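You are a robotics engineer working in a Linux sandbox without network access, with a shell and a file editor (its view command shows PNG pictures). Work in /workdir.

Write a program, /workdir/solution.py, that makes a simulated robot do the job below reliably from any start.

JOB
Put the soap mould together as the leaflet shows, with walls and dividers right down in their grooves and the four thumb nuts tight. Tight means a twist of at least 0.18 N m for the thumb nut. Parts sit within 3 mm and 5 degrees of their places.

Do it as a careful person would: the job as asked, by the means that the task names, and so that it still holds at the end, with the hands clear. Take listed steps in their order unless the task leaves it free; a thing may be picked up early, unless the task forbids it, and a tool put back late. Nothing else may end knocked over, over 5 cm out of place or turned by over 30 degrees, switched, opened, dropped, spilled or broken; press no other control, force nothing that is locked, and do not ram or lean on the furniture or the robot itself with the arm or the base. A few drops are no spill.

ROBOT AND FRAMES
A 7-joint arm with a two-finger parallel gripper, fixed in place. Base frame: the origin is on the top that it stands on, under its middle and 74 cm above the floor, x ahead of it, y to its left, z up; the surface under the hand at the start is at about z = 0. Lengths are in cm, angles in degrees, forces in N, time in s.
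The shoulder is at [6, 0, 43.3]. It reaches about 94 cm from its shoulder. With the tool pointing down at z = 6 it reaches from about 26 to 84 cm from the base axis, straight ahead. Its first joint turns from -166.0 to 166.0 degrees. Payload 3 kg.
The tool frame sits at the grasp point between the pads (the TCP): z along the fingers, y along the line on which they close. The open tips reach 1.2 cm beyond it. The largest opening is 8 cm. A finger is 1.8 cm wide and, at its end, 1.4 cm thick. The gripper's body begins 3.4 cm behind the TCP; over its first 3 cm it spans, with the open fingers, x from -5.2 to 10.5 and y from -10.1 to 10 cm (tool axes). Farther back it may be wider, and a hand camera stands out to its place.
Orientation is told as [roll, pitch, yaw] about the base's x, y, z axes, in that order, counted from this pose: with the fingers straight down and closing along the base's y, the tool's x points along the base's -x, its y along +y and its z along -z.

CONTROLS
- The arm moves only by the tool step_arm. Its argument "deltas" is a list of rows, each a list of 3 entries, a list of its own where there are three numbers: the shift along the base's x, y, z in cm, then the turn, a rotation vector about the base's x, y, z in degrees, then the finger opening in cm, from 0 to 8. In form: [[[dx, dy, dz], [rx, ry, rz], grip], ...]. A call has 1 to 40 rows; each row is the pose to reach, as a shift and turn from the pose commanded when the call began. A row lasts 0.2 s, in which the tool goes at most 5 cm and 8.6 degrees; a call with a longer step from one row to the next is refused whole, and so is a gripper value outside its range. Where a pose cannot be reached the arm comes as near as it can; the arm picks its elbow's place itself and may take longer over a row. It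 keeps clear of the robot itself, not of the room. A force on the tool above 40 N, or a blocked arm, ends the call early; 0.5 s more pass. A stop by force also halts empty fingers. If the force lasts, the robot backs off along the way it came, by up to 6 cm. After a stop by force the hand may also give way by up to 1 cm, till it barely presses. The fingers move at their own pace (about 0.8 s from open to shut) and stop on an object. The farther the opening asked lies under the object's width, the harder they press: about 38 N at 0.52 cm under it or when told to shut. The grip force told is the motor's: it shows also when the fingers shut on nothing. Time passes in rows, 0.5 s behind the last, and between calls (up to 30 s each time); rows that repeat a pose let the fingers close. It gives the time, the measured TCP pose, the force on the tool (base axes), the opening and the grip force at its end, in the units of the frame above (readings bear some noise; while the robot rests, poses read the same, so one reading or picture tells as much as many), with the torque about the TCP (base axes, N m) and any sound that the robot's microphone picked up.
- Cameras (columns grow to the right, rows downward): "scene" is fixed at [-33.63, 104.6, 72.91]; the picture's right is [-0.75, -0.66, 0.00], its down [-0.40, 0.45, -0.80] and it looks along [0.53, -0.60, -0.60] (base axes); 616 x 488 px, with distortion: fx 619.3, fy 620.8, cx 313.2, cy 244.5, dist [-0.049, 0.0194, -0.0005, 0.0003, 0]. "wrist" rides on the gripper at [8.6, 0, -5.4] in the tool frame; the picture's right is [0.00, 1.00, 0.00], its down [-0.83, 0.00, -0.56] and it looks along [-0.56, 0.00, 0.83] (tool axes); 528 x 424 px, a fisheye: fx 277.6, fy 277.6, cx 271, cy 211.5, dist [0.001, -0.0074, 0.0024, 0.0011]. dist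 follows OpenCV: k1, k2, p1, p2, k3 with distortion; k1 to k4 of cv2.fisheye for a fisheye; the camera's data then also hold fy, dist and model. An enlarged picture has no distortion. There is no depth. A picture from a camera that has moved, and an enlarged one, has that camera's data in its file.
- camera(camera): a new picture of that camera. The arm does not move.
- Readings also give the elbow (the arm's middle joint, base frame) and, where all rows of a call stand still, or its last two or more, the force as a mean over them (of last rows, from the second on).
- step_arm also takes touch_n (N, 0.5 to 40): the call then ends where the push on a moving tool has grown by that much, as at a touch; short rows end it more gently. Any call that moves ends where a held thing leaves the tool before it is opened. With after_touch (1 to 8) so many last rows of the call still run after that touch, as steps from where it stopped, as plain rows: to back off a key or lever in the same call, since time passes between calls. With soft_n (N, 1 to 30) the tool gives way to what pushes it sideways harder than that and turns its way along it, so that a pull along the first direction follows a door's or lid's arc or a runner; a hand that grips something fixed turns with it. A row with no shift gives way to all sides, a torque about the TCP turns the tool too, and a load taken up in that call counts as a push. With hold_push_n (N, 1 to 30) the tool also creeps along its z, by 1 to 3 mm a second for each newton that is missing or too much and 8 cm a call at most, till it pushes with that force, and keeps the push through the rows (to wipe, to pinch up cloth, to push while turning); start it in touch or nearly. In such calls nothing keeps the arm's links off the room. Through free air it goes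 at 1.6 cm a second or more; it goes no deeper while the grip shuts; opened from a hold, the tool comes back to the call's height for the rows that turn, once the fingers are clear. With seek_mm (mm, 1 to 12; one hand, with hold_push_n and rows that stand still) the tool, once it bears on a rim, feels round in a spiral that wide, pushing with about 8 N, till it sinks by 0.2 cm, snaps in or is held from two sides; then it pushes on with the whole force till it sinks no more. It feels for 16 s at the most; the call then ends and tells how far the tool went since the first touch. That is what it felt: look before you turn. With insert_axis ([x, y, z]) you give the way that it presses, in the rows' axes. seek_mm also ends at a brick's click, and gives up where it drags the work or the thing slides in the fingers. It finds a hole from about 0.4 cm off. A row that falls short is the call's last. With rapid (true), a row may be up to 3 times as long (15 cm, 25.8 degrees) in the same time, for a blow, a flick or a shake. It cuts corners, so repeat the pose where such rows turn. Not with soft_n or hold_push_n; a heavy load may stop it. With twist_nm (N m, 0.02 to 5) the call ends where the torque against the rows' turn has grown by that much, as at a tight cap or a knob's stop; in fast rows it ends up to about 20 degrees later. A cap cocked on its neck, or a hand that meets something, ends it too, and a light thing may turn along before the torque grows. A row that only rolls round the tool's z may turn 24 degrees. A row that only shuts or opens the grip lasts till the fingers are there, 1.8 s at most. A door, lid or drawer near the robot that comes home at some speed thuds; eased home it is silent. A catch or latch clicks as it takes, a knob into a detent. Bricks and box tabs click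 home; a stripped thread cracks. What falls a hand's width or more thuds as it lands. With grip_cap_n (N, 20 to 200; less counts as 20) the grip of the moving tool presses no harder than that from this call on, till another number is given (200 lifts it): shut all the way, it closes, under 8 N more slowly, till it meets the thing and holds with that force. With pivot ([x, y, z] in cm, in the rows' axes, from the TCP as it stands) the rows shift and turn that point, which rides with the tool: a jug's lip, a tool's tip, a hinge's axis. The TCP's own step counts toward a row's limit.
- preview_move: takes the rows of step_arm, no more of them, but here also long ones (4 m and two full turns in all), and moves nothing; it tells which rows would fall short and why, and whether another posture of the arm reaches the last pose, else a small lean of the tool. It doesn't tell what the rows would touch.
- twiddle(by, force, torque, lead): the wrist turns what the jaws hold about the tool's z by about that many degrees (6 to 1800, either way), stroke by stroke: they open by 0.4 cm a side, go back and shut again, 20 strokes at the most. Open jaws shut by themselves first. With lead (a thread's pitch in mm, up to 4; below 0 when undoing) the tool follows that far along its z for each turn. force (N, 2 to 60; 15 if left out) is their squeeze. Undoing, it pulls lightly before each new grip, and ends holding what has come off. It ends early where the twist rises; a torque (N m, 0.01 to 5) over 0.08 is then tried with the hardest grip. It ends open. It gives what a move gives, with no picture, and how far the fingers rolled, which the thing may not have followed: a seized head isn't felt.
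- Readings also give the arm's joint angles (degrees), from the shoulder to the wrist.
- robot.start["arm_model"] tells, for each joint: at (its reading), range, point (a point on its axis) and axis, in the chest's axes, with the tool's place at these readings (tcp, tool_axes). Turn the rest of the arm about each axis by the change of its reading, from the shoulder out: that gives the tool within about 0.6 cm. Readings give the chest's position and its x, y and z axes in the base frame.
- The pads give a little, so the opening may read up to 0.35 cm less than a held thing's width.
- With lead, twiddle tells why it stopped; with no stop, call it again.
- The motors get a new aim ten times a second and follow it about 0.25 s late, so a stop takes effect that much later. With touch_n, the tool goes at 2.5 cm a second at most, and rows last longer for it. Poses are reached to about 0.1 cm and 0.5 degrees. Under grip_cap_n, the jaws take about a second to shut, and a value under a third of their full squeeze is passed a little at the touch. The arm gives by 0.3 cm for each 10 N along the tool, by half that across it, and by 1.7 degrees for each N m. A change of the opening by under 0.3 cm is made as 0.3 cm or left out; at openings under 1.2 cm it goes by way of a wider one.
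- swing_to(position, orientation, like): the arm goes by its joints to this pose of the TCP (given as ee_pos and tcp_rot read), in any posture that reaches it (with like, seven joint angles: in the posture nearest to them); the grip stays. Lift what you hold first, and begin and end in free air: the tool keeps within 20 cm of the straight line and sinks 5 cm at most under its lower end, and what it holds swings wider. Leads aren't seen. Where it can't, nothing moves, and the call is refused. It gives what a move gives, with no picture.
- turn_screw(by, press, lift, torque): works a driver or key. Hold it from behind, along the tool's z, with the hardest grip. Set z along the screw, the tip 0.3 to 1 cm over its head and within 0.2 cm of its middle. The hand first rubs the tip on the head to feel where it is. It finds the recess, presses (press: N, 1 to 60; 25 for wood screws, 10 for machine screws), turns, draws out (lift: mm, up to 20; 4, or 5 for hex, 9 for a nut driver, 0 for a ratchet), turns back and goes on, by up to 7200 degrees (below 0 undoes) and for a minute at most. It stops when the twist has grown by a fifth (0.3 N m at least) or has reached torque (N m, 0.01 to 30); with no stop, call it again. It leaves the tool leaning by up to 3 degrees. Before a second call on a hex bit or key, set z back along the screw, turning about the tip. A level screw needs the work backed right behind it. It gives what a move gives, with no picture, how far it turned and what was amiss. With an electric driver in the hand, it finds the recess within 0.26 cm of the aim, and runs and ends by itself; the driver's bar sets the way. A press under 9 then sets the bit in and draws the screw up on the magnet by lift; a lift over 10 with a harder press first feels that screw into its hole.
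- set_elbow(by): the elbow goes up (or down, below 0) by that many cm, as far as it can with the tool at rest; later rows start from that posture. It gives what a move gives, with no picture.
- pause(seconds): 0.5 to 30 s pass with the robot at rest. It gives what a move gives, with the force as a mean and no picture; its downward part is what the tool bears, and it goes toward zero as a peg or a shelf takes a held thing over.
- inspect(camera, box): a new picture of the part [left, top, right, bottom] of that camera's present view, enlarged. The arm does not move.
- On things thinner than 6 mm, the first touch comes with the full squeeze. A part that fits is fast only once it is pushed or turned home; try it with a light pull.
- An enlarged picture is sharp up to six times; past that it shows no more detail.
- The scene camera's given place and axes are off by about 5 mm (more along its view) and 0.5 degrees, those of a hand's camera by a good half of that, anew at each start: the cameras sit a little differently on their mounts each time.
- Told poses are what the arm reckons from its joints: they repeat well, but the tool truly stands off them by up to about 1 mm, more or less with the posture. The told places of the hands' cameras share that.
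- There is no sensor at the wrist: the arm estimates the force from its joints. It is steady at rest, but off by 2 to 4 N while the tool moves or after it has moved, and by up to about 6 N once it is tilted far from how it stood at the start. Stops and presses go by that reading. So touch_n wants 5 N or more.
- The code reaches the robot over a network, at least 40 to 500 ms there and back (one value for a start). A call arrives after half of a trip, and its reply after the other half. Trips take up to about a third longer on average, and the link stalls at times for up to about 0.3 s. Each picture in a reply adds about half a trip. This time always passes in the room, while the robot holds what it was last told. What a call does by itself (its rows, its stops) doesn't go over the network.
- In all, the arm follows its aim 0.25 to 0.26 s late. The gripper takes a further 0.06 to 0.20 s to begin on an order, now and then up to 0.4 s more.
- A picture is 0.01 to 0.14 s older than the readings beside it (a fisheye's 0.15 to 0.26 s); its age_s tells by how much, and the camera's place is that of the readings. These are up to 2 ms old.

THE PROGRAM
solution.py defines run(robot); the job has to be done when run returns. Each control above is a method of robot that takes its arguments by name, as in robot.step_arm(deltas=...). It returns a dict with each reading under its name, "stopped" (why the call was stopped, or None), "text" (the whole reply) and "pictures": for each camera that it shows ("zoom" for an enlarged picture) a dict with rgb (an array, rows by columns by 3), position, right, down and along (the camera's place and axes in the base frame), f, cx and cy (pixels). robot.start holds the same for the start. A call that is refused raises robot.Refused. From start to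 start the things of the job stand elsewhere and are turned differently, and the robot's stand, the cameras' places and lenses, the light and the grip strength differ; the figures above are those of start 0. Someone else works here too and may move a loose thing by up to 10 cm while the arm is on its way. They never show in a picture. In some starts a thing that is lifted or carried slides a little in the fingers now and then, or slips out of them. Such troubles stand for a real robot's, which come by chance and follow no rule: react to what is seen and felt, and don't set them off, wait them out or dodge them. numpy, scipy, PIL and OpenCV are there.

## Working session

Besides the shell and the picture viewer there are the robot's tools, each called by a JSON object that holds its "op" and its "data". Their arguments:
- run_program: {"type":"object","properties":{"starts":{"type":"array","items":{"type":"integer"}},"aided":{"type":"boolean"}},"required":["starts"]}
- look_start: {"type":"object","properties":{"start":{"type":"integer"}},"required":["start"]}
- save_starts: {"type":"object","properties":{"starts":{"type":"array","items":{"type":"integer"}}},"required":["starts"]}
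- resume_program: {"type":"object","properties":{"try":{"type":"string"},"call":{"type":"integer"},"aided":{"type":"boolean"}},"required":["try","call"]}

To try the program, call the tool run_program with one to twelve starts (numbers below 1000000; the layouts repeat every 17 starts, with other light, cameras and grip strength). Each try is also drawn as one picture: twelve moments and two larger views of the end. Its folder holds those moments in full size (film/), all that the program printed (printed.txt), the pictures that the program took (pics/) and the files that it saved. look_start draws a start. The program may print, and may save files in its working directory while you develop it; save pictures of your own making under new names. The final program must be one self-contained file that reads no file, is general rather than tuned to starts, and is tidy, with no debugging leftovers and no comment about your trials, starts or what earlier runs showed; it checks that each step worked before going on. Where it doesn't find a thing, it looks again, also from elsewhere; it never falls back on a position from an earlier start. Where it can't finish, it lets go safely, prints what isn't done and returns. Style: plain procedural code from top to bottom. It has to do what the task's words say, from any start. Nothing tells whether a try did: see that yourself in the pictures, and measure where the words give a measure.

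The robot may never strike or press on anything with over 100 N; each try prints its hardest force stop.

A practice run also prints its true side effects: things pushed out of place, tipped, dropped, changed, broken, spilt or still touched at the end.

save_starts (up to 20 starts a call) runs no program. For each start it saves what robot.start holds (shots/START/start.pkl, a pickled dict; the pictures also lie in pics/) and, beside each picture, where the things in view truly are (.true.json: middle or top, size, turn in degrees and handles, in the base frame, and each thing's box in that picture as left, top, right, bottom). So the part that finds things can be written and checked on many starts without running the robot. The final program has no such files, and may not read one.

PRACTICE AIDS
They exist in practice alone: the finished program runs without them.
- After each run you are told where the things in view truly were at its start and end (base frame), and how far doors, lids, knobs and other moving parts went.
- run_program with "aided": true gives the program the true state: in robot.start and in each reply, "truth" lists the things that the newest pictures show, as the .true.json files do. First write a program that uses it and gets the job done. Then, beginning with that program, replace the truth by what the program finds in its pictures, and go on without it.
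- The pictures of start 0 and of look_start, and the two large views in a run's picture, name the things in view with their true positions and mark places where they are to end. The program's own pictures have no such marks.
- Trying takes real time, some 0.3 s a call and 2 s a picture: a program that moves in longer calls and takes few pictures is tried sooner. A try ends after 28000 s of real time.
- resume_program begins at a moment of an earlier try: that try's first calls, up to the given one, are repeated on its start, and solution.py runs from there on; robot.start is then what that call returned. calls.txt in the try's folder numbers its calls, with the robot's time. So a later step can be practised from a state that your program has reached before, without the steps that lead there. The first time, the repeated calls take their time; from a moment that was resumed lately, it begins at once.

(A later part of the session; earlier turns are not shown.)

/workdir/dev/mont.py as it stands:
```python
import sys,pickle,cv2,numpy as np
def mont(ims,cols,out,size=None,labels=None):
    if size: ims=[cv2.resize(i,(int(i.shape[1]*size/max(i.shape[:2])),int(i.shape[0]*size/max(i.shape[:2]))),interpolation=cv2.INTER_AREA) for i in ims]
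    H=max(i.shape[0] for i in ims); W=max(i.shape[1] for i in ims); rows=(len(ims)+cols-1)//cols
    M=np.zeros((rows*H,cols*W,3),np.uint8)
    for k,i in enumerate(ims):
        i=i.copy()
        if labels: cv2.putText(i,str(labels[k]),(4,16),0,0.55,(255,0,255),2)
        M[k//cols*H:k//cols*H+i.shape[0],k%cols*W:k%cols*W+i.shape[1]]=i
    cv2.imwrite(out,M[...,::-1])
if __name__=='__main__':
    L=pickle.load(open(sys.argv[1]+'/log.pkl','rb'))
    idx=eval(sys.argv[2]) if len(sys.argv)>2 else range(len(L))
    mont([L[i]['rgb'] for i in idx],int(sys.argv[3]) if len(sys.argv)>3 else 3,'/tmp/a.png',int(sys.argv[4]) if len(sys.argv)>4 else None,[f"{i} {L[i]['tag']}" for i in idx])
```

```bash
cd /workdir; cat src/50_find.py
```

```text
# ---------------------------------------------------------------- the work place

def ground(points):
    """The height of the table, the board or the base under points."""
    local = apply(inv(S.base), points)[..., :2]
    on_board = ((local > BOARD[0][:2]) & (local < BOARD[1][:2])).all(-1)
    return np.where((abs(local) < (13.5, 8.8)).all(-1), BASE_TOP, np.where(on_board, BOARD_TOP, 0.0))


def set_base(frame):
    """Notes the base's pose, and boxes round the stand, the leaflet, the board and what is fixed on it."""
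    S.base, low = frame, BOARD[1][2]
    leaflet = frame @ pose([0, 14.5, -BASE_TOP], turn([-27, 0, 0]))
    S.screens = [box(pose(), *STAND), box(leaflet, (-24, 0, 0), (24, 3, 30))]
    S.fixtures = S.screens + S.racks + [box(frame, *BOARD), box(frame, (-13.5, -8.8, low), (13.5, 8.8, 0))]
    for u, v in itertools.product((-1, 1), repeat=2):
        S.fixtures.append(box(frame @ pose([12.4 * u, 7.7 * v, low]), (-2.3, -2.3, 0), (2.3, 2.3, 1.2)))
        S.fixtures.append(box(frame @ pose([STUD_U * u, STUD_V * v, 0]), (-0.3, -0.3, 0), (0.3, 0.3, STUD_HEIGHT)))


def bases_in(view):
    """Poses at which a view shows something like the base, each with its quality, the best first."""
    found = []
    for score, frame in strips(view, BASE, BASE_TOP):
        frame = settle([view], BASE, frame, [(3.6, 0.6), (3.6, 0.6), (0, 1), (0, 1), (0, 1), (15, 2.5)], blur=0.6)
        _, quality = fit([view], BASE, frame, (1, 1, 0.5, 0.3, 0.3, 3), reaches=(1.2, 0.6, 0.3))
        if frame[:2, 1] @ (frame[:2, 3] - SHOULDER) < 0:
            frame = frame @ level((0, 0, 0), 180)
        found.append((score * quality, frame))
    return sorted(found, key=lambda item: -item[0])


def spot_base():
    """Looks round till something like the base proves to be it from above; gives its rough pose and the views."""
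    move(shifted(S.aim, UP * max(0.0, LOOKOUT_Z - S.aim[2, 3])))
    bearing = heading(S.aim[:2, 3] - SHOULDER)
    for spin in (0, -40, 40, -80, 80, -120, 120):
        if spin and not try_lookout([*(SHOULDER + 44 * level_way(bearing + spin)[:2]), 0], LOOKOUT_Z, bearing + spin):
            continue
        views = [look()]
        guesses = bases_in(views[0]) + bases_in(camera_view(S.robot.camera(camera="scene")["pictures"]["scene"]))
        for quality, guess in sorted(guesses, key=lambda item: -item[0])[:3]:
            reach = np.linalg.norm(guess[:2, 3] - SHOULDER)
            if quality > 0.35 and 25 < reach < 70 and try_lookout(guess[:3, 3], LOOKOUT_Z, heading(guess[:, 1])):
                views.append(look())
                for better, frame in bases_in(views[-1])[:1]:
                    trace("base", quality, guess, better, frame)
                    if better > 0.65:
                        return frame, views
    raise Trouble("the mould's base is nowhere to be seen")


def survey():
    """Finds the base, tells its front from its back, calibrates the wrist camera on it and notes the parts."""
    frame, views = spot_base()
    go_to_lookout(frame[:3, 3], LOOKOUT_Z + 3, heading(frame[:, 0]) + 180, 0.15)
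    views.append(look())
    rims = apply(frame, [[(u, v, BOARD[1][2]) for u in range(-12, 13)] for v in (-16.5, 16.5)])
    colour = np.median(colours(views[-1], project(views[-1], rims)), axis=1)
    paleness = colour[:, 2] / (colour[:, 0] + 1)
    if paleness[0] > paleness[1] + 0.15:
        frame = frame @ level((0, 0, 0), 180)
    set_base(frame)
    for spin in (270, 180):
        go_to_lookout(frame[:3, 3], 26.0, heading(frame[:, 0]) + spin, 0.33)
        views.append(look())
    for point in apply(frame, SEARCH_PLACES[:4]):
        if try_lookout(point, 26.0):
            views.append(look())
    frame = settle(views, BASE, frame, [(2.0, 0.4), (1.2, 0.4), (0, 1), (0, 1), (0, 1), (4, 2)])
    frame, quality = calibrate(views, frame)
    trace("calibrated", frame, quality, S.lens_error, np.median(S.mounts, axis=0)[:3, 3])
    if quality < 0.8:
        raise Trouble("the mould's base cannot be measured")
    set_base(frame)
    note_parts(views[-7:], KIT)
    search(KIT, SEARCH_PLACES[4:])
    note_racks()


def remeasure_mould(view, leeway, blockers=()):
    """Brings the poses of the base and of the fitted walls, dividers and bars up to date."""
    flat = (leeway, leeway, 0.003, 0.01, 0.01, 4 * leeway)
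    reaches = (2 * leeway + 0.1, 0.15, 0.1)
    frame, quality = fit([view], BASE, S.base, flat, part_boxes(S.fitted + S.loose, 0.05) + list(blockers), reaches)
    if quality > 0.5:
        for part in S.fitted:
            part.pose = frame @ inv(S.base) @ part.pose
        set_base(frame)
    for part in S.fitted:
        if part.kind is not NUT:
            others = part_boxes([other for other in S.fitted if other is not part]) + list(blockers)
            play = np.minimum(flat, (0.1, 0.1, 1, 1, 1, 0.4))
            frame, quality = fit([view], part.kind, part.pose, play, others, reaches)
            if quality > 0.5:
                part.pose = frame


def look_at_mould(spin=0):
    go_to_lookout(apply(S.base, [0, 0, 4.5]), 18.0, heading(S.base[:, 1]) + spin, 0.52)
    return look()


# ---------------------------------------------------------------- the loose parts

def loose_part(kind, frame, doubtful=False):
    return Record(kind=kind, pose=frame, doubtful=doubtful, put_off=False)


def of_kind(parts, kind):
    return [part for part in parts if part.kind.name == kind.name]


def is_fallen(kind):
    return kind is FALLEN.get(kind.name)


def missing(kind):
    return kind.count - len(of_kind(S.loose + S.fitted, kind))


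def forget(part):
    S.loose = [other for other in S.loose if other is not part]


def within_work(point, kind):
    u, v, _ = apply(inv(S.base), point)
    return abs(u) < 57 and -38 < v < 22 and not any(
        other is kind and np.linalg.norm(point[:2] - spot) < 1.5 for other, spot in S.false_spots)


def before_known(view, kind, frame):
    """Whether what shows at a pose is for the most part the flank of a known part of the same stuff."""
    lens, points = view.pose[:3, 3], apply(frame, part_points(kind) * [0.9, 0.7, 0])
    on_table = lens + (points - lens) * lens[2] / (lens[2] - points[:, 2:])
    alike = [part for part in S.loose + S.fitted if part.kind.stuff == kind.stuff]
    return hidden(view, on_table, part_boxes(alike)).mean() > 0.45


def sightings(views, kind):
    """Where the views show a part of this kind that is not yet known, the likeliest first."""
    known = S.loose + S.fitted
    found = []
    if kind in (BAR, NUT):
        masks = S.screens + part_boxes(known, 0.8) + [box(S.base, (-14.2, -9.5, -2), (14.2, 9.5, 0))]
    else:
        masks = S.screens + part_boxes(known if is_fallen(kind) else S.fitted, 0.3)
    for view in views:
        if kind is NUT:
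            for score, point in dark_spots(view, 2.4, masks):
                ray = point - view.pose[:3, 3]
                found.append((score, pose(point + ray * (ground(point) + 1.7 - point[2]) / ray[2] + 0.7 * UP), view))
            continue
        if is_fallen(kind):
            for floor in (BOARD_TOP + 0.8, BASE_TOP + SIDE.size[2]):
                top = floor + kind.size[2]
                found += [(score - apart(frame, pose(aim_point(view, top))) / 60, frame, view)
                          for score, frame in strips(view, kind, top, masks)
                          if score > 0.6 and ground(frame[:3, 3]) > floor - 5 and not before_known(view, kind, frame)]
            continue
        for score, frame in strips(view, kind, BOARD_TOP + kind.size[2] - 0.2 * (kind is BAR), masks):
            leeway = (0.7, 0.5, 0.6, 8, 4, 2) if kind is BAR else (0.5, 0.3, 0.4, 0.01, 0.01, 2)
            better, quality = fit([view], kind, frame, leeway)
            if score > 0.7 and (kind is BAR or quality > 0.55):
                found.append((score + 0.5 * quality, frame if kind is BAR else better, view))
    found = [item for item in found if within_work(item[1][:3, 3], kind)]
    if kind is NUT:
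        found = [(sum(other for other, near, _ in found if apart(frame, near) < 1.5) + score, frame, view)
                 for score, frame, view in found]
        found = [item for item in found if item[0] > 1.3]
    return [(frame, view) for _, frame, view in sorted(found, key=lambda item: -item[0])]


def note_parts(views, kinds):
    for kind in kinds:
        for frame, view in sightings(views, kind) if missing(kind) else []:
            if missing(kind) and not any(overlap(kind, frame, part.kind, part.pose) for part in S.loose + S.fitted):
                S.loose.append(loose_part(kind, frame, doubtful=True))
                if kind in (SIDE, END):
                    S.loose[-1].pose = by_grooves(view, kind, frame)


def search(kinds, places):
    """Looks at one place after another, given from the base, till no part of these kinds is missing."""
    for point in apply(S.base, places):
        if not any(missing(kind) for kind in kinds):
            return
        if try_lookout(point, 26.0):
            note_parts([look()], kinds)


def note_racks():
    """The thin parts stand between pairs of low blocks on the board."""
    for part, sign in itertools.product(S.loose, (-1, 1)):
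        if part.kind.name in RACK_PLACES:
            half = np.array([0.95, part.kind.size[1] / 2 + 0.95, 1.4])
            foot = part.pose @ pose([sign * RACK_PLACES[part.kind.name], 0, -part.kind.size[2]])
            S.racks.append(box(foot, -half, half))
    set_base(S.base)


def by_grooves(view, kind, frame):
    """A wall's pose, shifted along it and turned end for end so that its grooves lie where they show."""
    spots = np.array([(place + along * width, kind.size[1] / 2 - share * depth, 0)
                      for place, width, depth in kind.notches for along in (-0.3, 0, 0.3) for share in (0.4, 0.6)])
    shifts = np.outer(np.arange(-1.2, 1.21, 0.05), [1, 0, 0])
    places = apply(frame, np.array([spots, spots * [1, -1, 1]])[:, None] + shifts[:, None])
    pixels = project(view, places)
    shown = (in_picture(view, pixels) & ~hidden(view, places, view.hand)).all(0)
    tint = np.log(np.maximum(np.array([colours(view, side) for side in pixels]) @ LIKENESS[kind.stuff], 0) + 10)
    lead = ((tint[1] - tint[0]) * shown).sum(1)
    lead -= np.median(lead) * (kind is END)
    best = abs(lead).argmax()
    return frame @ level(shifts[best] * (lead[best] != 0), 180 * (lead[best] < 0))


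def on_floor(kind, frame):
    """The pose in which a part at this place and yaw stands upright."""
    floor = ground(apply(frame, [(0, -0.9, 0), (0, 0.9, 0)])).min()
    return level([*frame[:2, 3], floor + kind.size[2]], heading(frame[:, 0]))


def measure_standing(part, again):
    """Measures a wall or divider from above, looking along it: from the handier end, or else from the other."""
    kind, yaw = part.kind, heading(part.pose[:, 0])
    frame = on_floor(kind, part.pose)
    tools = sorted((hand_down([*frame[:2, 3], TRAVEL_Z], yaw + spin) for spin in (0, 180)), key=posture_change)
    go_to_lookout(frame[:3, 3], 15.5, heading(tools[again][:, 1]) - 90, 0.6)
    view = look()
    frame = settle([view], kind, frame, [(0.9, 0.3), (0.9, 0.15), (0, 1), (0, 1), (0, 1), (3, 1.5)])
    frame, _ = fit([view], kind, frame, (0.6, 0.2, 0.02, 0.01, 0.05, 1.5))
    if kind in (SIDE, END):
        frame = by_grooves(view, kind, frame)
    return fit([view], kind, frame, (0.15, 0.1, 0.02, 0.01, 0.05, 1.0), reaches=(0.2, 0.12, 0.1))


def resting(frame, bias):
    """The pose in which a bar at this place and yaw would rest if its weight bore so far off its middle."""
    frame = level([*apply(frame, [0, 0, -BAR.size[2]])[:2], 0], heading(frame[:, 0]))
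    under = box_points((-BAR.size[0] / 2, -BAR.size[1] / 2, 0), (BAR.size[0] / 2, BAR.size[1] / 2, 0), 0.2)
    height, along, across = linprog([1, *(bias @ frame[:3, :2])], -np.c_[np.ones(len(under)), under[:, :2]],
                                    -ground(apply(frame, under)), bounds=(None, None)).x
    lean = np.degrees(np.arcsin(np.clip([across, -along, 0], -0.8, 0.8)))
    return nudged(frame, (0, 0, height, *lean)) @ pose([0, 0, BAR.size[2]])


def hole_darkness(views, frames):
    """For each of several poses of a bar, how much darker than their surroundings its holes show."""
    spots = [(x, y, 0) for place, radius in BAR.holes for share in (0.6, 1.6)
             for x, y in ring(share * radius, 8, place)]
    places, total = np.array([apply(frame, spots) for frame in frames]), 0
    for view in views:
        pixels = project(view, places)
        shown = (in_picture(view, pixels) & ~hidden(view, places, view.hand)).reshape(-1, 2, 16).all(2)
        shade = np.sort(np.log(colours(view, pixels)[..., 0] + 5).reshape(-1, 2, 2, 8))
        total += (np.clip(shade[:, :, 1, :4].mean(2) - shade[:, :, 0, 4:].mean(2), -0.2, 1.0) * shown).sum(1)
    return total


def by_holes(views, frame):
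    """A bar's pose, shifted in its plane so that its holes lie where they show."""
    frames = [frame @ pose([x, y, 0]) for x in np.arange(-1.2, 1.21, 0.08) for y in np.arange(-0.56, 0.57, 0.08)]
    return frames[hole_darkness(views, frames).argmax()]


def bar_pose(views, guess, blockers):
    """The pose of a bar near a guess: one in which it can rest, unless another fits the views clearly better."""
    guess = settle(views, BAR, guess, [(2.4, 0.4), (1.2, 0.3), (0.8, 0.8), (0, 1), (0, 1), (4, 2)], blockers)
    at_rest, free = [], []
    for bias in np.outer((0, -0.8, 0.8), S.base[:3, 0]):
        frame, _ = fit(views, BAR, resting(guess, bias), (0.6, 0.5, 0.2, 3, 1, 2), blockers)
        frame = resting(by_holes(views, resting(frame, bias)), bias)
        at_rest.append(fit(views, BAR, frame, (0.15, 0.15, 0.04, 1, 0.4, 1), blockers, (0.25, 0.12, 0.1)))
    for roll, pitch in ((0, 0), (0, 7), (0, -7), (20, 0), (-20, 0)):
        free.append(fit(views, BAR, nudged(guess, (0, 0, 0, roll, pitch, 0)), (0.6, 0.5, 0.6, 8, 4, 2), blockers))
    frames, qualities = zip(*at_rest, *free)
    darkness = hole_darkness(views, frames)
    best = np.argmax(qualities + 0.12 * darkness + 0.12 * (np.arange(len(frames)) < len(at_rest)))
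    return frames[best], qualities[best] + 0.06 * (darkness[best] - 2.5)


def from_two_sides(middle, again):
    views = []
    for _ in range(2):
        go_to_lookout(middle, 21.0, None, 0.45 - 0.25 * again, views[0] if views else None)
        views.append(look())
    return views


def measure_bar(part, again):
    """Measures a bar, which may lie tilted on the board's edge."""
    middle = np.array([*part.pose[:2, 3], 2.0])
    blockers = S.screens + part_boxes(S.loose + S.fitted)
    return bar_pose(from_two_sides(middle, again), level(middle, heading(part.pose[:, 0])), blockers)


def measure_fallen(part, again):
    """Measures a wall or divider that has fallen over, and may lie askew on other things."""
    kind, views = part.kind, from_two_sides(part.pose[:3, 3], again)
    bounds = [(-3.5, 3.5), (-2.5, 2.5), (-2, 3), (-45, 45), (-25, 25), (-12, 12)]
    blockers = S.screens + part_boxes(S.loose + S.fitted)
    frame, _ = evolve(views, kind, level(part.pose[:3, 3], heading(part.pose[:, 0])), bounds, blockers, again)
    if kind.notches:
        frame = by_grooves(views[0], kind, frame)
    return fit(views, kind, frame, (0.3, 0.3, 0.3, 4, 2, 1), blockers)


def measure_on_mould(part, again):
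    """Measures, from two sides, a part that has come to rest in or over a seat."""
    views = [look_at_mould(spin - 25 * again) for spin in (-25, 50)]
    bounds = [(-1.2, 1.2), (-2.4, 2.4), (-0.2, part.kind.entry + 0.3), (-25, 25), (-22, 22), (-12, 12)]
    return evolve(views, part.kind, nearest_seat(part), bounds, part_boxes(S.fitted), again)


def hull_mask(pixels, shape):
    mask = np.zeros(shape, np.uint8)
    cv2.fillConvexPoly(mask, cv2.convexHull(np.round(pixels * 16).astype(np.int32)), 255, cv2.LINE_AA, 4)
    return mask.astype(np.float32) / 255


def nut_rims():
    return [np.array([(*corner, -height) for corner in ring(radius) for height in heights]) for radius, heights in
            ((KNOB_RADIUS, (0, KNOB_HEIGHT)), (COLLAR_RADIUS, (KNOB_HEIGHT, NUT.size[2])))]


def edge_field(image, full):
    """Two layers that hold each edge's strength, up to a limit, and twice its direction."""
    down, across = (ndimage.gaussian_filter(image, (0.9, 0.9, 0), order) for order in ((1, 0, 0), (0, 1, 0)))
    field = np.dstack([(across ** 2 - down ** 2).sum(2), 2 * (across * down).sum(2)])
    return (field / (np.linalg.norm(field, axis=2, keepdims=True) + full ** 2)).astype(np.float32)


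def nut_likeness(view, frames, middle):
    """For each way a nut may rest, a map of how well it fits the view at each level shift from a point."""
    grain, size, span = 0.06, 76, 34
    flat, valid, _ = plan_view(view, middle, size * grain, grain, S.screens)
    red, green, blue = np.moveaxis(cv2.GaussianBlur(flat, (0, 0), 1.0), 2, 0)
    shade = np.log(red + 6)
    limit = (np.percentile(shade[38:-38, 38:-38], 8) + np.percentile(shade, 55)) / 2
    black = np.maximum((limit - shade) / 0.2, (blue - green) / (green + 20) / 0.04)
    brass = ((red - blue) / (red + 12) - 0.3) / 0.12
    stuffs = (np.clip(np.dstack([black, brass]), -1, 1) * valid[..., None]).astype(np.float32)
    layers = np.dstack([stuffs, edge_field(np.log(flat + 8), 0.12) * valid[..., None]])
    lens, maps = view.pose[:3, 3], []
    for frame in frames:
        masks = []
        for rim in nut_rims():
            points = apply(frame, rim)
            points = lens + (points - lens) * ((middle[2] - lens[2]) / (points[:, 2:] - lens[2]))
            masks.append(hull_mask((points - middle)[:, :2] / grain + size - span, (2 * (size - span) + 1,) * 2))
        knob, collar = masks
        if apply(inv(frame), lens)[2] < -KNOB_HEIGHT:
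            knob = knob * (1 - collar)
        else:
            collar = collar * (1 - knob)
        outline = edge_field(np.dstack([knob, collar]), 0.2)
        template = np.dstack([knob, 0.4 * collar, 3 * outline])
        maps.append(cv2.matchTemplate(layers, template, cv2.TM_CCORR) - 0.8 * abs(outline).sum())
    return np.array(maps) * grain ** 2, (np.arange(2 * span + 1) - span) * grain


def nut_pose(views, middle):
    """The pose in which a nut near a point best fits the views, and how well it does."""
    floors = np.unique(ground(middle + np.c_[ring(1.8, 8), np.zeros(8)]))
    rests = [(0, 0), (180, 0)] + list(itertools.product((70, 90), range(0, 360, 15)))
    frames = []
    for floor, (lean, yaw) in itertools.product(floors, rests):
        frame = level((0, 0, 0), yaw) @ pose(axes=turn([0, lean, 0])) @ pose([0, 0, KNOB_HEIGHT / 2])
        frames.append(shifted(frame, [*middle[:2], floor - apply(frame, np.vstack(nut_rims()))[:, 2].min()]))
    results = [nut_likeness(view, frames, np.array([*middle[:2], floors.mean() + 1.3])) for view in views]
    total, shifts = sum(maps for maps, _ in results) / len(views), results[0][1]
    index, row, column = np.unravel_index(total.argmax(), total.shape)
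    return shifted(frames[index], [shifts[column], shifts[row], 0]), total.max() / 5.5


def measure_nut(part, again):
    """Measures a nut from two sides: where it is, and whether it stands, lies or is upside down."""
    middle, views = np.array([*apply(part.pose, [0, 0, -KNOB_HEIGHT / 2])[:2], 2.0]), []
    for lead in (0.5, 0.15):
        go_to_lookout(middle, 20.0, None, lead + 0.2 * again, views[0] if views else None)
        views.append(look_closely(middle, 5.0))
    frame, quality = nut_pose(views, middle)
    if tilt(frame) < 1:
        frame, _ = fit(views, NUT, frame, (0.1, 0.1, 0.02, 1, 1, 0.01), reaches=(0.15, 0.1))
    return frame, quality


def way_to_measure(part):
    if part.kind is NUT:
        return measure_nut
    if is_fallen(part.kind):
        return measure_fallen
    if apart(nearest_seat(part), part.pose) < 3.0:
        return measure_on_mould
    return measure_bar if part.kind is BAR else measure_standing


def locate(kind):
    """A part of this kind that is not yet fitted, freshly measured from close by."""
    near, kinds = np.zeros(3), [kind, FALLEN[kind.name]] if kind.name in FALLEN else [kind]
    for attempt in range(4):
        search(kinds, [near] + sorted(SEARCH_PLACES, key=lambda place: np.linalg.norm(place - near)))
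        if not of_kind(S.loose, kind):
            S.false_spots = []
            if kind is NUT:
                break
            S.loose.append(loose_part(kind, free_seats(kind)[-(attempt % 2)]))
        part = max(of_kind(S.loose, kind), key=lambda other: is_fallen(other.kind))
        measure = way_to_measure(part)
        forget(part)
        for again in (False, True):
            frame, quality = measure(part, again)
            trace("located", kind.name, frame, quality, measure.__name__)
            if quality < (0.3 if kind is BAR else 0.45):
                break
            part.pose = frame
            if quality > (0.55 if measure in (measure_bar, measure_on_mould) else 0.7):
                part.doubtful = False
                S.loose = [other for other in S.loose if other.kind is not kind or apart(other.pose, frame) > 1.5]
                S.loose.append(part)
                return part
        near = apply(inv(S.base), part.pose[:3, 3]) * [1, 1, 0]
        if part.doubtful:
            S.false_spots.append((part.kind, part.pose[:2, 3]))
    raise Trouble(f"no {kind.name} is to be found")
```

```bash
cd /workdir; ls runs | grep ^032; for s in 0 ; do echo "== $s"; cut -c1-170 runs/032_start$s/printed.txt | uniq -c | head -30; tail -n 40 runs/032_start$s/trace.txt | cut -c1-170; done
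```

```text
032_start0
032_start1
032_start11
032_start13
032_start14
032_start16
032_start2
032_start3
032_start4
032_start6
032_start8
032_start9
== 0
      2 Trying again: dropped.
     23 Trying again: there is no room to put the short divider down.
      1 Not finished: a short divider could not be fitted. Still to do: fit 1 x short divider, fit 2 x clamp bar, fit 4 x thumb nut, tighten the thumb nuts.
531 #62 located short divider [34.43 10.5   5.59][-0.   0.  -0.1] 0.99 measure_standing
531 #62 seated? [  0.08 -30.46  -2.01][-0.   0.   0.2]
531 #62 plan ('[ 1.7  0.  -1.6][180.   0. 180.]', True)
536 #63 confirm [ 0.03  0.05 -0.01][-0.   0.1 -0. ] 0.99
542 #64 gripped [-0.02  0.06  0.  ][ 0.  0. -0.] 0.99 0.35
551 #65 DROPPED short divider [([37.1, 8.8, 2.2], -36.0, 69)]
551 #65 PRINT Trying again: dropped.
554 #66 located short divider [35.34  9.43  5.6 ][ -0.   0. -10.] 0.21 measure_standing
567 #69 located short divider [36.99  8.7   2.32][-23.9  -0.2 143.7] 0.97 measure_fallen
567 #69 plan None
567 #69 drag [39.41  6.93  3.51][-180.    0. -160.] [ 5.8  -1.55  0.  ]
595 #71 located short divider [36.99  8.61  2.33][-19.9   0.  145.4] 1.00 measure_fallen
595 #71 plan ('[ 3.21 -0.    0.24][-160.    0.    0.]', False)
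608 #72 confirm [-0.05 -0.03 -0.01][-0.2  0.1  0.1] 0.90
615 #73 gripped [ 0.04 -0.05 -0.01][0. 0. 0.] 0.38 4.05
621 #73 PRINT Trying again: there is no room to put the short divider down.
621 #73 PRINT Trying again: there is no room to put the short divider down.
621 #73 PRINT Trying again: there is no room to put the short divider down.
621 #73 PRINT Trying again: there is no room to put the short divider down.
621 #73 PRINT Trying again: there is no room to put the short divider down.
621 #73 PRINT Trying again: there is no room to put the short divider down.
621 #73 PRINT Trying again: there is no room to put the short divider down.
621 #73 PRINT Trying again: there is no room to put the short divider down.
621 #73 PRINT Trying again: there is no room to put the short divider down.
621 #73 PRINT Trying again: there is no room to put the short divider down.
621 #73 PRINT Trying again: there is no room to put the short divider down.
621 #73 PRINT Trying again: there is no room to put the short divider down.
621 #73 PRINT Trying again: there is no room to put the short divider down.
621 #73 PRINT Trying again: there is no room to put the short divider down.
621 #73 PRINT Trying again: there is no room to put the short divider down.
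621 #73 PRINT Trying again: there is no room to put the short divider down.
621 #73 PRINT Trying again: there is no room to put the short divider down.
621 #73 PRINT Trying again: there is no room to put the short divider down.
621 #73 PRINT Trying again: there is no room to put the short divider down.
621 #73 PRINT Trying again: there is no room to put the short divider down.
621 #73 PRINT Trying again: there is no room to put the short divider down.
621 #73 PRINT Trying again: there is no room to put the short divider down.
621 #73 PRINT Trying again: there is no room to put the short divider down.
621 #73 PRINT Not finished: a short divider could not be fitted. Still to do: fit 1 x short divider, fit 2 x clamp bar, fit 4 x thumb nut, tighten the thumb nuts.
648 #73 real time 1068 cpu 84
```

```bash
cd /workdir; for s in 2 8 ; do echo "== $s"; awk '/DROPPED/{f=1} f' runs/032_start$s/trace.txt | grep -v -E 'confirm|seated\?|held|gripped' | cut -c1-140 | tail -n 60; done
```

```text
== 2
922 #87 plan ('[ 1.7  0.  -1.6][-180.    0. -180.]', True)
944 #90 DROPPED short divider [([35.9, 15.0, 3.0], 0.0, 50)]
944 #90 PRINT Trying again: dropped.
948 #91 located short divider [35.53 16.38  5.6 ][ 0.  -0.  -0.2] 0.40 measure_standing
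961 #94 located short divider [35.98 15.14  3.22][-41.2   0.9   0.1] 0.92 measure_fallen
961 #94 plan None
961 #94 drag [35.98 15.14  4.42][180.   0. 180.] [0. 4. 0.]
992 #96 located short divider [35.93 15.15  3.21][-42.    0.3   0. ] 0.92 measure_fallen
992 #96 plan None
992 #96 drag [35.93 15.15  4.41][180.   0. 180.] [3.46 2.   0.  ]
1023 #98 located short divider [35.97 15.18  3.19][-43.2   0.3   0. ] 0.93 measure_fallen
1023 #98 plan None
1023 #98 drag [35.97 15.18  4.39][180.   0. 180.] [ 5.2 -3.   0. ]
1054 #100 located short divider [35.92 15.36  3.14][-49.5  -0.1  -0.2] 0.92 measure_fallen
1054 #100 plan None
1054 #100 drag [35.92 15.36  4.34][180.   0. 180.] [-2.83  2.83  0.  ]
1084 #102 located short divider [35.96 15.39  3.05][-49.    0.4  -0. ] 0.92 measure_fallen
1084 #102 plan None
1084 #102 drag [35.96 15.39  4.25][180.   0. 180.] [-0. -3.  0.]
1114 #104 located short divider [35.98 15.37  3.03][-49.1   0.5  -0. ] 0.90 measure_fallen
1114 #104 plan None
1114 #104 drag [35.98 15.37  4.23][180.   0. 180.] [-2.83 -2.83  0.  ]
1145 #106 located short divider [35.92 15.33  3.13][-49.4   0.2   0. ] 0.93 measure_fallen
1145 #106 plan None
1145 #106 drag [35.92 15.33  4.33][180.   0. 180.] [3.46 2.   0.  ]
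1176 #108 located short divider [35.92 15.35  3.09][-49.1  -0.   -0.1] 0.88 measure_fallen
1176 #108 plan None
1176 #108 drag [35.92 15.35  4.29][180.   0. 180.] [0. 4. 0.]
1207 #110 located short divider [35.97 15.36  3.06][-49.3   0.6   0.1] 0.95 measure_fallen
1207 #110 plan None
1207 #110 drag [35.97 15.36  4.26][180.   0. 180.] [ 5.2 -3.   0. ]
1238 #112 located short divider [35.95 15.35  3.09][-49.3   0.3  -0. ] 0.94 measure_fallen
1238 #112 plan None
1238 #112 drag [35.95 15.35  4.29][180.   0. 180.] [-2.83  2.83  0.  ]
1268 #114 located short divider [35.95 15.37  3.1 ][-49.4   0.4   0. ] 0.88 measure_fallen
1268 #114 plan None
1268 #114 drag [35.95 15.37  4.3 ][180.   0. 180.] [-0. -3.  0.]
1299 #116 located short divider [35.97 15.36  3.07][-49.5   0.7   0.1] 0.95 measure_fallen
1299 #116 plan None
1299 #116 drag [35.97 15.36  4.27][180.   0. 180.] [-2.83 -2.83  0.  ]
1330 #118 located short divider [35.95 15.37  3.07][-49.3   0.3  -0. ] 0.94 measure_fallen
1330 #118 plan None
1330 #118 drag [35.95 15.37  4.27][180.   0. 180.] [0. 4. 0.]
1358 #120 located short divider [35.91 15.37  3.04][-49.2   0.1  -0. ] 0.91 measure_fallen
1358 #120 plan None
1358 #120 drag [35.91 15.37  4.24][-180.    0. -160.] [3.46 2.   0.  ]
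1386 #122 located short divider [35.95 15.33  3.14][-50.    0.9  -0.2] 0.87 measure_fallen
1386 #122 plan None
1386 #122 drag [35.95 15.33  4.34][180.   0. 180.] [ 5.2 -3.   0. ]
1416 #124 located short divider [35.92 15.37  3.06][-49.3   0.2  -0. ] 0.93 measure_fallen
1416 #124 plan None
1416 #124 drag [35.92 15.37  4.26][180.   0. 180.] [-2.83  2.83  0.  ]
1446 #126 located short divider [35.92 15.37  3.07][-49.2   0.3  -0. ] 0.92 measure_fallen
1446 #126 plan None
1446 #126 drag [35.92 15.37  4.27][180.   0. 180.] [-0. -3.  0.]
1477 #128 located short divider [35.91 15.35  3.1 ][-49.4   0.2  -0. ] 0.92 measure_fallen
1477 #128 plan None
1477 #128 drag [35.91 15.35  4.3 ][180.   0. 180.] [-2.83 -2.83  0.  ]
1502 #128 PRINT cap
1502 #128 real time 2209 cpu 234
== 8
377 #53 DROPPED long divider [([38.2, 57.8, 2.1], 5.0, 109)]
377 #53 PRINT Trying again: dropped.
380 #54 located long divider [36.05 59.52  5.6 ][-0. -0.  5.] 0.37 measure_standing
393 #57 located long divider [38.25 57.77  2.23][ -20.    -0.  -175.2] 0.97 measure_fallen
393 #57 plan None
393 #57 drag [38.25 57.77  3.43][-180.    0. -120.] [-4.  0.  0.]
421 #59 located long divider [38.15 57.57  2.36][ -23.6   -0.3 -176.9] 0.89 measure_fallen
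421 #59 plan None
421 #59 drag [38.15 57.57  3.56][-180.    0. -120.] [-4.  0.  0.]
454 #61 located long divider [34.06 57.34  2.37][ -23.5   -0.2 -177.2] 0.89 measure_fallen
454 #61 plan None
454 #61 drag [34.06 57.34  3.57][-180.    0. -120.] [2.9  0.78 0.  ]
484 #63 located long divider [37.04 57.73  2.48][ -25.9   -0.2 -173.6] 0.90 measure_fallen
484 #63 plan None
484 #63 drag [37.04 57.73  3.68][-180.    0. -120.] [-1.41 -1.41  0.  ]
515 #65 located long divider [36.19 56.83  1.53][   5.3   -0.1 -178.6] 0.95 measure_fallen
515 #65 plan None
515 #65 drag [36.19 56.83  2.73][180.   0. -80.] [-4.  0.  0.]
546 #67 located long divider [32.17 56.69  1.59][  -1.5    0.  -178.5] 0.84 measure_fallen
546 #67 plan None
546 #67 drag [32.17 56.69  2.79][180.   0. -80.] [4. 0. 0.]
577 #69 located long divider [36.16 56.86  1.58][  -1.2    0.2 -178.5] 0.85 measure_fallen
577 #69 plan None
577 #69 drag [36.16 56.86  2.78][180.   0.  80.] [ 1.   -1.73  0.  ]
609 #71 located long divider [37.38 55.15  1.72][  -6.6   -0.  -178.4] 0.84 measure_fallen
609 #71 plan None
609 #71 drag [37.38 55.15  2.92][180.   0.  80.] [-1.    1.73  0.  ]
640 #73 located long divider [36.34 56.8   1.74][  -7.     0.  -177.4] 0.82 measure_fallen
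640 #73 plan None
640 #73 drag [36.34 56.8   2.94][-180.    0. -120.] [2. 0. 0.]
672 #75 located long divider [38.34 57.08  1.7 ][   6.1   -0.  -177.4] 0.74 measure_fallen
672 #75 plan None
672 #75 drag [38.34 57.08  2.9 ][180.   0.  80.] [-0. -3.  0.]
708 #77 located long divider [38.38 53.89  1.71][  -6.9   -0.1 -177.3] 0.82 measure_fallen
708 #77 plan None
708 #77 drag [35.38 53.75  2.92][180.   0.  80.] [-2.83  2.83  0.  ]
740 #79 located long divider [35.58 56.69  1.72][  -6.8   -0.  -177.2] 0.81 measure_fallen
740 #79 plan None
740 #79 drag [35.58 56.69  2.92][180.   0.  80.] [-1.   -1.73  0.  ]
771 #81 located long divider [34.67 55.08  1.73][  -7.    -0.1 -177.2] 0.77 measure_fallen
771 #81 plan None
771 #81 drag [34.67 55.08  2.93][180.   0.  80.] [1.   1.73 0.  ]
801 #83 located long divider [35.59 56.82  1.68][  -6.6    0.  -177.2] 0.77 measure_fallen
801 #83 plan None
801 #83 drag [35.59 56.82  2.88][ 180.    0. -100.] [2. 0. 0.]
832 #85 located long divider [37.46 57.01  1.7 ][   6.7    0.2 -177.2] 0.82 measure_fallen
832 #85 plan None
832 #85 drag [37.46 57.01  2.9 ][180.   0.  80.] [-2.12 -2.12  0.  ]
870 #87 located long divider [35.48 54.67  1.74][  -6.9   -0.  -177.2] 0.82 measure_fallen
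870 #87 plan None
870 #87 drag [35.48 54.67  2.94][180.   0.  80.] [-0.52  1.93  0.  ]
901 #89 located long divider [34.93 56.53  1.72][  -6.8   -0.  -175.7] 0.81 measure_fallen
901 #89 plan None
901 #89 drag [34.93 56.53  2.92][180.   0.  80.] [ 1.41 -1.41  0.  ]
932 #91 located long divider [36.28 55.26  1.7 ][  -6.8   -0.  -175.7] 0.83 measure_fallen
932 #91 plan None
932 #91 drag [36.28 55.26  2.9 ][180.   0.  80.] [1.41 1.41 0.  ]
957 #91 PRINT Not finished: a long divider could not be fitted. Still to do: fit 1 x long divider, fit 1 x short divider, fit 2 x clamp bar,
960 #91 real time 1498 cpu 160
```

```bash
cd /workdir; for s in 9 11 16 ; do echo "== $s"; awk '/DROPPED/{f=1} f' runs/032_start$s/trace.txt | grep -v -E 'confirm|seated\?|held|gripped' | cut -c1-130 | tail -n 48; done
```

```text
== 9
619 #76 drag [33.34 19.91  2.89][ 180.    0. -100.] [0. 2. 0.]
651 #78 located short divider [33.24 21.77  1.76][-6.8  0.2  0.1] 0.90 measure_fallen
651 #78 plan None
651 #78 drag [33.24 21.77  2.96][ 180.    0. -100.] [ 1.   -1.73  0.  ]
683 #80 located short divider [34.24 20.04  1.63][-0.8  0.3  0.1] 0.84 measure_fallen
683 #80 plan None
683 #80 drag [34.24 20.04  2.83][-180.    0. -120.] [3. 0. 0.]
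716 #82 located short divider [36.96 20.08  1.58][5. 0. 0.] 0.83 measure_fallen
716 #82 plan None
716 #82 drag [36.96 20.08  2.78][-180.    0. -120.] [-3.  0.  0.]
748 #84 located short divider [34.07 20.1   1.58][5.2 0.1 0.1] 0.85 measure_fallen
748 #84 plan None
748 #84 drag [34.07 20.1   2.78][ 180.    0. -100.] [-2.83  2.83  0.  ]
781 #86 located short divider [31.32 22.99  1.78][-6.9  0.2 -0. ] 0.89 measure_fallen
781 #86 plan None
781 #86 drag [31.32 22.99  2.98][ 180.    0. -100.] [ 2.83 -2.83  0.  ]
814 #88 located short divider [34.12 20.13  1.58][ 2.4 -0.2  0.1] 0.84 measure_fallen
814 #88 plan None
814 #88 drag [34.12 20.13  2.78][ 180.    0. -100.] [2.83 2.83 0.  ]
834 #88 STOP step_arm stopped in row 7: the force on the tool passed its limit at 40 N (the readings are from after the stop); the
846 #90 located short divider [34.91 21.05  1.72][-5.5  0.2  0.1] 0.82 measure_fallen
846 #90 plan None
846 #90 drag [34.91 21.05  2.92][ 180.    0. -100.] [0. 2. 0.]
877 #92 located short divider [34.9  22.96  1.75][-6.8  0.3  0.2] 0.87 measure_fallen
877 #92 plan None
877 #92 drag [34.9  22.96  2.95][ 180.    0. -100.] [-0.78 -2.9   0.  ]
910 #94 located short divider [34.14 20.35  1.81][-7.1  0.3  0.1] 0.85 measure_fallen
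910 #94 plan None
910 #94 drag [34.14 20.35  3.01][-180.    0. -120.] [3. 0. 0.]
941 #96 located short divider [36.92 20.38  1.73][-6.4  0.3  0.2] 0.78 measure_fallen
941 #96 plan None
941 #96 drag [36.92 20.38  2.93][ 180.    0. -100.] [-1.41  1.41  0.  ]
974 #98 located short divider [35.59 21.64  1.75][-6.9 -0.  -0. ] 0.82 measure_fallen
974 #98 plan None
974 #98 drag [35.59 21.64  2.95][ 180.    0. -100.] [ 1.   -1.73  0.  ]
1005 #100 located short divider [36.59 20.01  1.76][-6.5  0.2  0.1] 0.85 measure_fallen
1005 #100 plan None
1005 #100 drag [36.59 20.01  2.96][ 180.    0. -100.] [1.   1.73 0.  ]
1037 #102 located short divider [37.5  21.61  1.74][-6.9  0.6  0.4] 0.88 measure_fallen
1037 #102 plan None
1037 #102 drag [37.5  21.61  2.94][ 180.    0. -100.] [-2.6 -1.5  0. ]
1070 #104 located short divider [34.94 20.09  1.59][ 1.5 -0.   0.1] 0.85 measure_fallen
1070 #104 plan ('[-0.    0.    1.06][180.   0. 180.]', False)
1107 #106 laid [10.68 54.03  0.41][ -0.    0.1 -90.2]
1136 #106 pushed 0.26 [-0.8, 0.3, -0.1]
1144 #106 tipped [1.1, -0.7, -0.1]
1150 #106 PRINT Not finished: a short divider could not be fitted. Still to do: fit 1 x short divider, fit 2 x clamp bar, fit 4 x 
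1152 #106 real time 1880 cpu 169
== 11
629 #80 located short divider [38.33 16.31  1.64][-5.1  0.2 -0.4] 0.78 measure_fallen
629 #80 plan None
629 #80 drag [38.33 16.31  2.84][-180.    0. -120.] [-1.73 -1.    0.  ]
658 #82 located short divider [36.56 15.2   1.58][ 3.6 -0.1 -0.3] 0.84 measure_fallen
658 #82 plan None
658 #82 drag [36.56 15.2   2.78][-180.    0. -140.] [2. 0. 0.]
686 #84 located short divider [38.3  15.25  1.61][ 4.6 -0.2 -0.2] 0.85 measure_fallen
686 #84 plan None
686 #84 drag [38.3  15.25  2.81][ 180.    0. -100.] [-2.6  1.5  0. ]
716 #86 located short divider [35.77 16.94  1.75][-6.4  0.2 -0.4] 0.90 measure_fallen
716 #86 plan None
716 #86 drag [35.77 16.94  2.95][ 180.    0. -100.] [-0.52 -1.93  0.  ]
745 #88 located short divider [35.25 15.    1.58][-1.3  0.1 -0.3] 0.86 measure_fallen
745 #88 plan None
745 #88 drag [35.25 15.    2.78][ 180.    0. -100.] [2.12 2.12 0.  ]
773 #90 located short divider [37.03 16.95  1.66][-5.7  0.1 -0.2] 0.89 measure_fallen
773 #90 plan None
773 #90 drag [37.03 16.95  2.86][ 180.    0. -100.] [-1.73  1.    0.  ]
802 #92 located short divider [35.41 17.92  1.72][-6.2  0.2 -0.1] 0.88 measure_fallen
802 #92 plan None
802 #92 drag [35.41 17.92  2.92][ 180.    0. -100.] [ 2.9  -0.78  0.  ]
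832 #94 located short divider [38.22 17.15  1.73][-6.3  0.1 -0.2] 0.86 measure_fallen
832 #94 plan None
832 #94 drag [38.22 17.15  2.93][-180.    0. -120.] [-0.52 -1.93  0.  ]
861 #96 located short divider [37.69 15.14  1.53][ 4.6 -0.2 -0.1] 0.83 measure_fallen
861 #96 plan None
861 #96 drag [37.69 15.14  2.73][ 180.    0. -100.] [-0.52  1.93  0.  ]
890 #98 located short divider [37.1  17.05  1.73][-6.3  0.3 -0.3] 0.86 measure_fallen
890 #98 plan None
890 #98 drag [34.1  17.06  2.94][ 180.    0. -100.] [ 4.83 -1.29  0.  ]
907 #98 STOP step_arm stopped in row 5: the force on the tool passed its limit at 40 N (the readings are from after the stop); the
917 #100 located short divider [37.77 16.91  1.76][-6.8  0.1 -0.2] 0.90 measure_fallen
917 #100 plan None
917 #100 drag [37.77 16.91  2.96][-180.    0. -120.] [-0.52 -1.93  0.  ]
946 #102 located short divider [37.26 14.88  1.61][ 4.7 -0.3 -0.1] 0.80 measure_fallen
946 #102 plan None
946 #102 drag [37.26 14.88  2.81][-180.    0. -120.] [1.41 1.41 0.  ]
975 #104 located short divider [38.46 16.26  1.65][-5.3  0.1 -0.2] 0.80 measure_fallen
975 #104 plan None
975 #104 drag [38.46 16.26  2.85][-180.    0. -120.] [-1.73 -1.    0.  ]
1003 #106 located short divider [36.7  15.3   1.61][-5.2  0.3 -0.3] 0.82 measure_fallen
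1003 #106 plan None
1003 #106 drag [36.7  15.3   2.81][-180.    0. -120.] [-2.  0.  0.]
1033 #108 located short divider [34.78 15.33  1.63][-5.4  0.3 -0.2] 0.82 measure_fallen
1033 #108 plan None
1033 #108 drag [34.78 15.33  2.83][-180.    0. -120.] [-2.  0.  0.]
1057 #108 PRINT Not finished: a short divider could not be fitted. Still to do: fit 1 x short divider, fit 2 x clamp bar, fit 4 x 
1059 #108 real time 1742 cpu 179
== 16
461 #53 drag [33.92 69.52  3.61][180.   0. 180.] [1.93 0.52 0.  ]
491 #55 located long divider [33.95 69.54  2.39][25.8 -0.1  0. ] 0.92 measure_fallen
491 #55 plan None
491 #55 drag [33.95 69.54  3.59][180.   0. 180.] [-1.93  0.52  0.  ]
522 #57 located long divider [33.96 69.52  2.38][26.2  0.  -0. ] 0.94 measure_fallen
522 #57 plan None
522 #57 drag [33.96 69.52  3.58][180.   0. 180.] [1.93 0.52 0.  ]
552 #59 located long divider [33.96 69.52  2.41][25.9 -0.1 -0. ] 0.93 measure_fallen
552 #59 plan None
552 #59 drag [33.96 69.52  3.61][180.   0. 180.] [-1.93  0.52  0.  ]
582 #61 located long divider [33.99 69.5   2.39][25.7 -0.1  0. ] 0.95 measure_fallen
582 #61 plan None
582 #61 drag [33.99 69.5   3.59][180.   0. 180.] [1.93 0.52 0.  ]
614 #63 located long divider [33.98 69.53  2.4 ][26.2 -0.2  0. ] 0.92 measure_fallen
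614 #63 plan None
614 #63 drag [33.98 69.53  3.6 ][180.   0. 180.] [-1.93  0.52  0.  ]
645 #65 located long divider [34.03 69.55  2.39][26. -0.  0.] 0.89 measure_fallen
645 #65 plan None
645 #65 drag [34.03 69.55  3.59][180.   0. 180.] [1.93 0.52 0.  ]
676 #67 located long divider [34.01 69.54  2.39][26.5 -0.2  0. ] 0.93 measure_fallen
676 #67 plan None
676 #67 drag [34.01 69.54  3.59][180.   0. 180.] [-1.93  0.52  0.  ]
706 #69 located long divider [34.03 69.55  2.39][25.7 -0.1  0. ] 0.92 measure_fallen
706 #69 plan None
706 #69 drag [34.03 69.55  3.59][180.   0. 180.] [1.93 0.52 0.  ]
738 #71 located long divider [34.02 69.54  2.38][26.4 -0.2  0. ] 0.94 measure_fallen
738 #71 plan None
738 #71 drag [34.02 69.54  3.58][180.   0. 180.] [-1.93  0.52  0.  ]
769 #73 located long divider [34.04 69.54  2.38][25.6 -0.  -0. ] 0.94 measure_fallen
769 #73 plan None
769 #73 drag [34.04 69.54  3.58][180.   0. 180.] [1.93 0.52 0.  ]
800 #75 located long divider [34.06 69.54  2.39][26.1 -0.1 -0. ] 0.92 measure_fallen
800 #75 plan None
800 #75 drag [34.06 69.54  3.59][180.   0. 180.] [-1.93  0.52  0.  ]
830 #77 located long divider [34.06 69.53  2.37][25.9 -0.2  0. ] 0.93 measure_fallen
830 #77 plan None
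830 #77 drag [34.06 69.53  3.57][180.   0. 180.] [1.93 0.52 0.  ]
862 #79 located long divider [34.07 69.52  2.4 ][25.2 -0.1  0. ] 0.90 measure_fallen
862 #79 plan None
862 #79 drag [34.07 69.52  3.6 ][180.   0. 180.] [-1.93  0.52  0.  ]
893 #81 located long divider [34.06 69.53  2.37][26.2 -0.2  0. ] 0.93 measure_fallen
893 #81 plan None
893 #81 drag [34.06 69.53  3.57][180.   0. 180.] [1.93 0.52 0.  ]
924 #83 located long divider [34.07 69.52  2.39][25.7 -0.1 -0. ] 0.95 measure_fallen
924 #83 plan None
924 #83 drag [34.07 69.52  3.59][180.   0. 180.] [-1.93  0.52  0.  ]
948 #83 PRINT Not finished: a long divider could not be fitted. Still to do: fit 1 x long divider, fit 1 x short divider, fit 2 x 
951 #83 real time 1363 cpu 155
```

```bash
cd /workdir; cat dev/off.py | head -90; cat dev/hooks.py; cat dev/hook_drop.py; ls runs/032_start11 runs/032_start11/pics | head -30
```

```text
import sys,glob,pickle,time
sys.path.insert(0,'/workdir/dev')
for f in sorted(glob.glob('/workdir/src/*.py')): exec(compile(open(f).read(),f,'exec'))
from mont import mont
np.set_printoptions(precision=2,suppress=True,legacy='1.25',linewidth=170)
def offline(start=0):
    st=pickle.load(open(f'/workdir/shots/{start}/start.pkl','rb'))
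    S.reading,S.chest,S.model=st,np.array(st['chest position']),st['arm_model']
    S.aim,S.opening,S.held=measured(),8.0,None
    S.body_points=np.vstack([box_points(a,b,1.4) for a,b in HAND_BOXES]+[[(x,y,z) for x,z in CAMERA_OUTLINE for y in(-1.4,0,1.4)]])
    S.fixtures,S.loose,S.fitted=[box(pose(),*STAND)],[],[]
    S.lens_error=pose(); S.mounts=[]; S.dropped=None; S.failed_grasps=[]; S.drags=[]; S.racks=[]; S.mount=pose(LENS,np.array([[0,1,0],[-.8273,0,-.5618],[-.5618,0,.8273]]).T); S.mount[:3,:3]=Rotation.from_matrix(S.mount[:3,:3]).as_matrix()
    S.balance=np.ones(3,np.float32)
    return st
def load(d):
    f=open(f'/workdir/runs/{d}/log.pkl','rb'); L=[]
    while True:
        try: x=pickle.load(f)
        except Exception: return L
        if isinstance(x,list): return x
        L.append(x)
def vw(p):
    S.reading=p['rep']; return wrist_view(p)
def draw(view,kind,frame,col=(0,255,0),im=None,crop=None,k=3):
    if im is None: im=cv2.resize((255*(view.rgb/255.)**0.6).astype(np.uint8),None,fx=k,fy=k,interpolation=cv2.INTER_CUBIC)
    rows=visible_edges(view,kind,frame,[])
    for q in project(view,apply(frame,rows[:,0])): cv2.circle(im,(int((q[0]+.5)*k),int((q[1]+.5)*k)),1,col,-1)
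    return im
def cut(im,view,point,half,k=3):
    c=((project(view,point)+.5)*k).astype(int); im=cv2.copyMakeBorder(im,half,half,half,half,0)
    c=np.clip(c,0,np.array(im.shape[1::-1])-2*half)
    return im[c[1]:c[1]+2*half,c[0]:c[0]+2*half]
def restore(p):
    st=p['state']; K={k.name:k for k in KIT}
    S.lens_error=st['lens']; S.racks=list(st['racks']); set_base(st['base']); S.false_spots=[]
    S.loose=[Record(kind=K[n],pose=f) for n,f in st['loose']]; S.fitted=[Record(kind=K[n],pose=f) for n,f in st['fitted']]
    S.reading=p['rep']; S.aim=p['aim']
def trace(*a): pass


import pickle, time
np.set_printoptions(precision=2,suppress=True,legacy='1.25',linewidth=200)
LF=open('log.pkl','wb'); CAP=2500
LOG=[]; _wv=wrist_view; _run=run
def fmt(a):
    if isinstance(a,np.ndarray) and a.shape==(4,4):
        return str(a[:3,3].round(2))+str(Rotation.from_matrix(a[:3,:3]).as_euler('xyz',degrees=True).round(1))
    if isinstance(a,(float,np.floating)): return f'{a:.2f}'
    return str(a)
TR=open('trace.txt','w')
def trace(*a): print(f"{S.reading['t']:.0f} #{len(LOG)-1}",*map(fmt,a),file=TR,flush=True)
_print=print
def print(*a,**k):
    if 'file' not in k: trace('PRINT',*a)
    _print(*a,**k)
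def wrist_view(picture):
    import sys,copy
    p=dict(picture); f=sys._getframe(1); names=[]
    while f and len(names)<3:
        if f.f_code.co_name not in('look','look_closely'): names.append(f.f_code.co_name)
        f=f.f_back
    p['tag']=names[0]; p['rep']={k:v for k,v in S.reading.items() if k not in('pictures','truth','arm_model')}; p['aim']=S.aim; p['truth']=S.truth
    p['state']=dict(lens=S.lens_error,base=getattr(S,'base',None),loose=[(q.kind.name,q.pose) for q in S.loose],fitted=[(q.kind.name,q.pose) for q in S.fitted],held=S.held and (S.held.kind.name,getattr(S.held,'in_hand',None)),racks=list(S.racks))
    p['rgb']=np.asarray(p['rgb'],np.uint8); pickle.dump(p,LF); LF.flush(); LOG.append(0); return _wv(picture)
class Spy:
    def __init__(s,r): s.r=r; s.start=r.start; s.Refused=r.Refused
    def __getattr__(s,n):
        def call(**k):
            if S.reading['t']>CAP: raise SystemError('time cap')
            out=getattr(s.r,n)(**k)
            if n in('camera','inspect'): S.truth=out.get('truth')
            if n in('step_arm','swing_to') and out['stopped'] and 'changed by as much' not in out['stopped']: trace('STOP',n,out['stopped'][:110],out['ee_pos'])
            return out
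        return call
QUICK=False
if QUICK:
    CAP=1400
    def twist_nut(*a): return True
    def nut_is_tight(n): return True
def run(robot):
    S.truth=None; t=time.time()
    try: _run(Spy(robot))
    finally:
        trace('real time',round(time.time()-t),'cpu',round(time.process_time()))

import os
RNG=np.random.default_rng(int.from_bytes(os.urandom(4),'little'))
_pick=pick; DONE=set(); CAP=1500; PATIENCE=600.
def pick(part,grasp):
    _pick(part,grasp)
    if part.kind in DIVIDERS and part.kind.name not in DONE:
        DONE.add(part.kind.name)
        way=unit((S.base[:3,3]-S.aim[:3,3])*[1,1,0])*RNG.choice([0,0,3,7,12])+np.r_[RNG.uniform(-2,2,2),0]
        move(shifted(S.aim,way)@pose(axes=turn([RNG.choice([-1,1])*RNG.uniform(3,9),0,RNG.uniform(-12,12)])))
        part.pose=S.aim@part.in_hand; S.held=None; set_fingers(3.0); S.dropped=part; S.way_out=[]; look()
        trace('DROPPED',part.kind.name,[(t['centre'],t['yaw'],t['tilt']) for t in S.truth or [] if t['name']==part.kind.name])
        raise Trouble('dropped')
_fit_one=fit_one
def fit_one(kind):
    if kind is BAR: print('dividers in'); raise SystemExit
    try: _fit_one(kind)
    except SystemError: print('cap'); raise SystemExit
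runs/032_start11:
calls.txt
film
film.png
log.pkl
pics
printed.txt
solution.py
trace.txt

runs/032_start11/pics:
000_scene.json
000_scene.png
000_wrist.json
000_wrist.png
003_wrist.json
003_wrist.png
004_scene.json
004_scene.png
007_wrist.json
007_wrist.png
011_wrist.json
011_wrist.png
015_wrist.json
015_wrist.png
018_wrist.json
018_wrist.png
022_wrist.json
022_wrist.png
026_wrist.json
```

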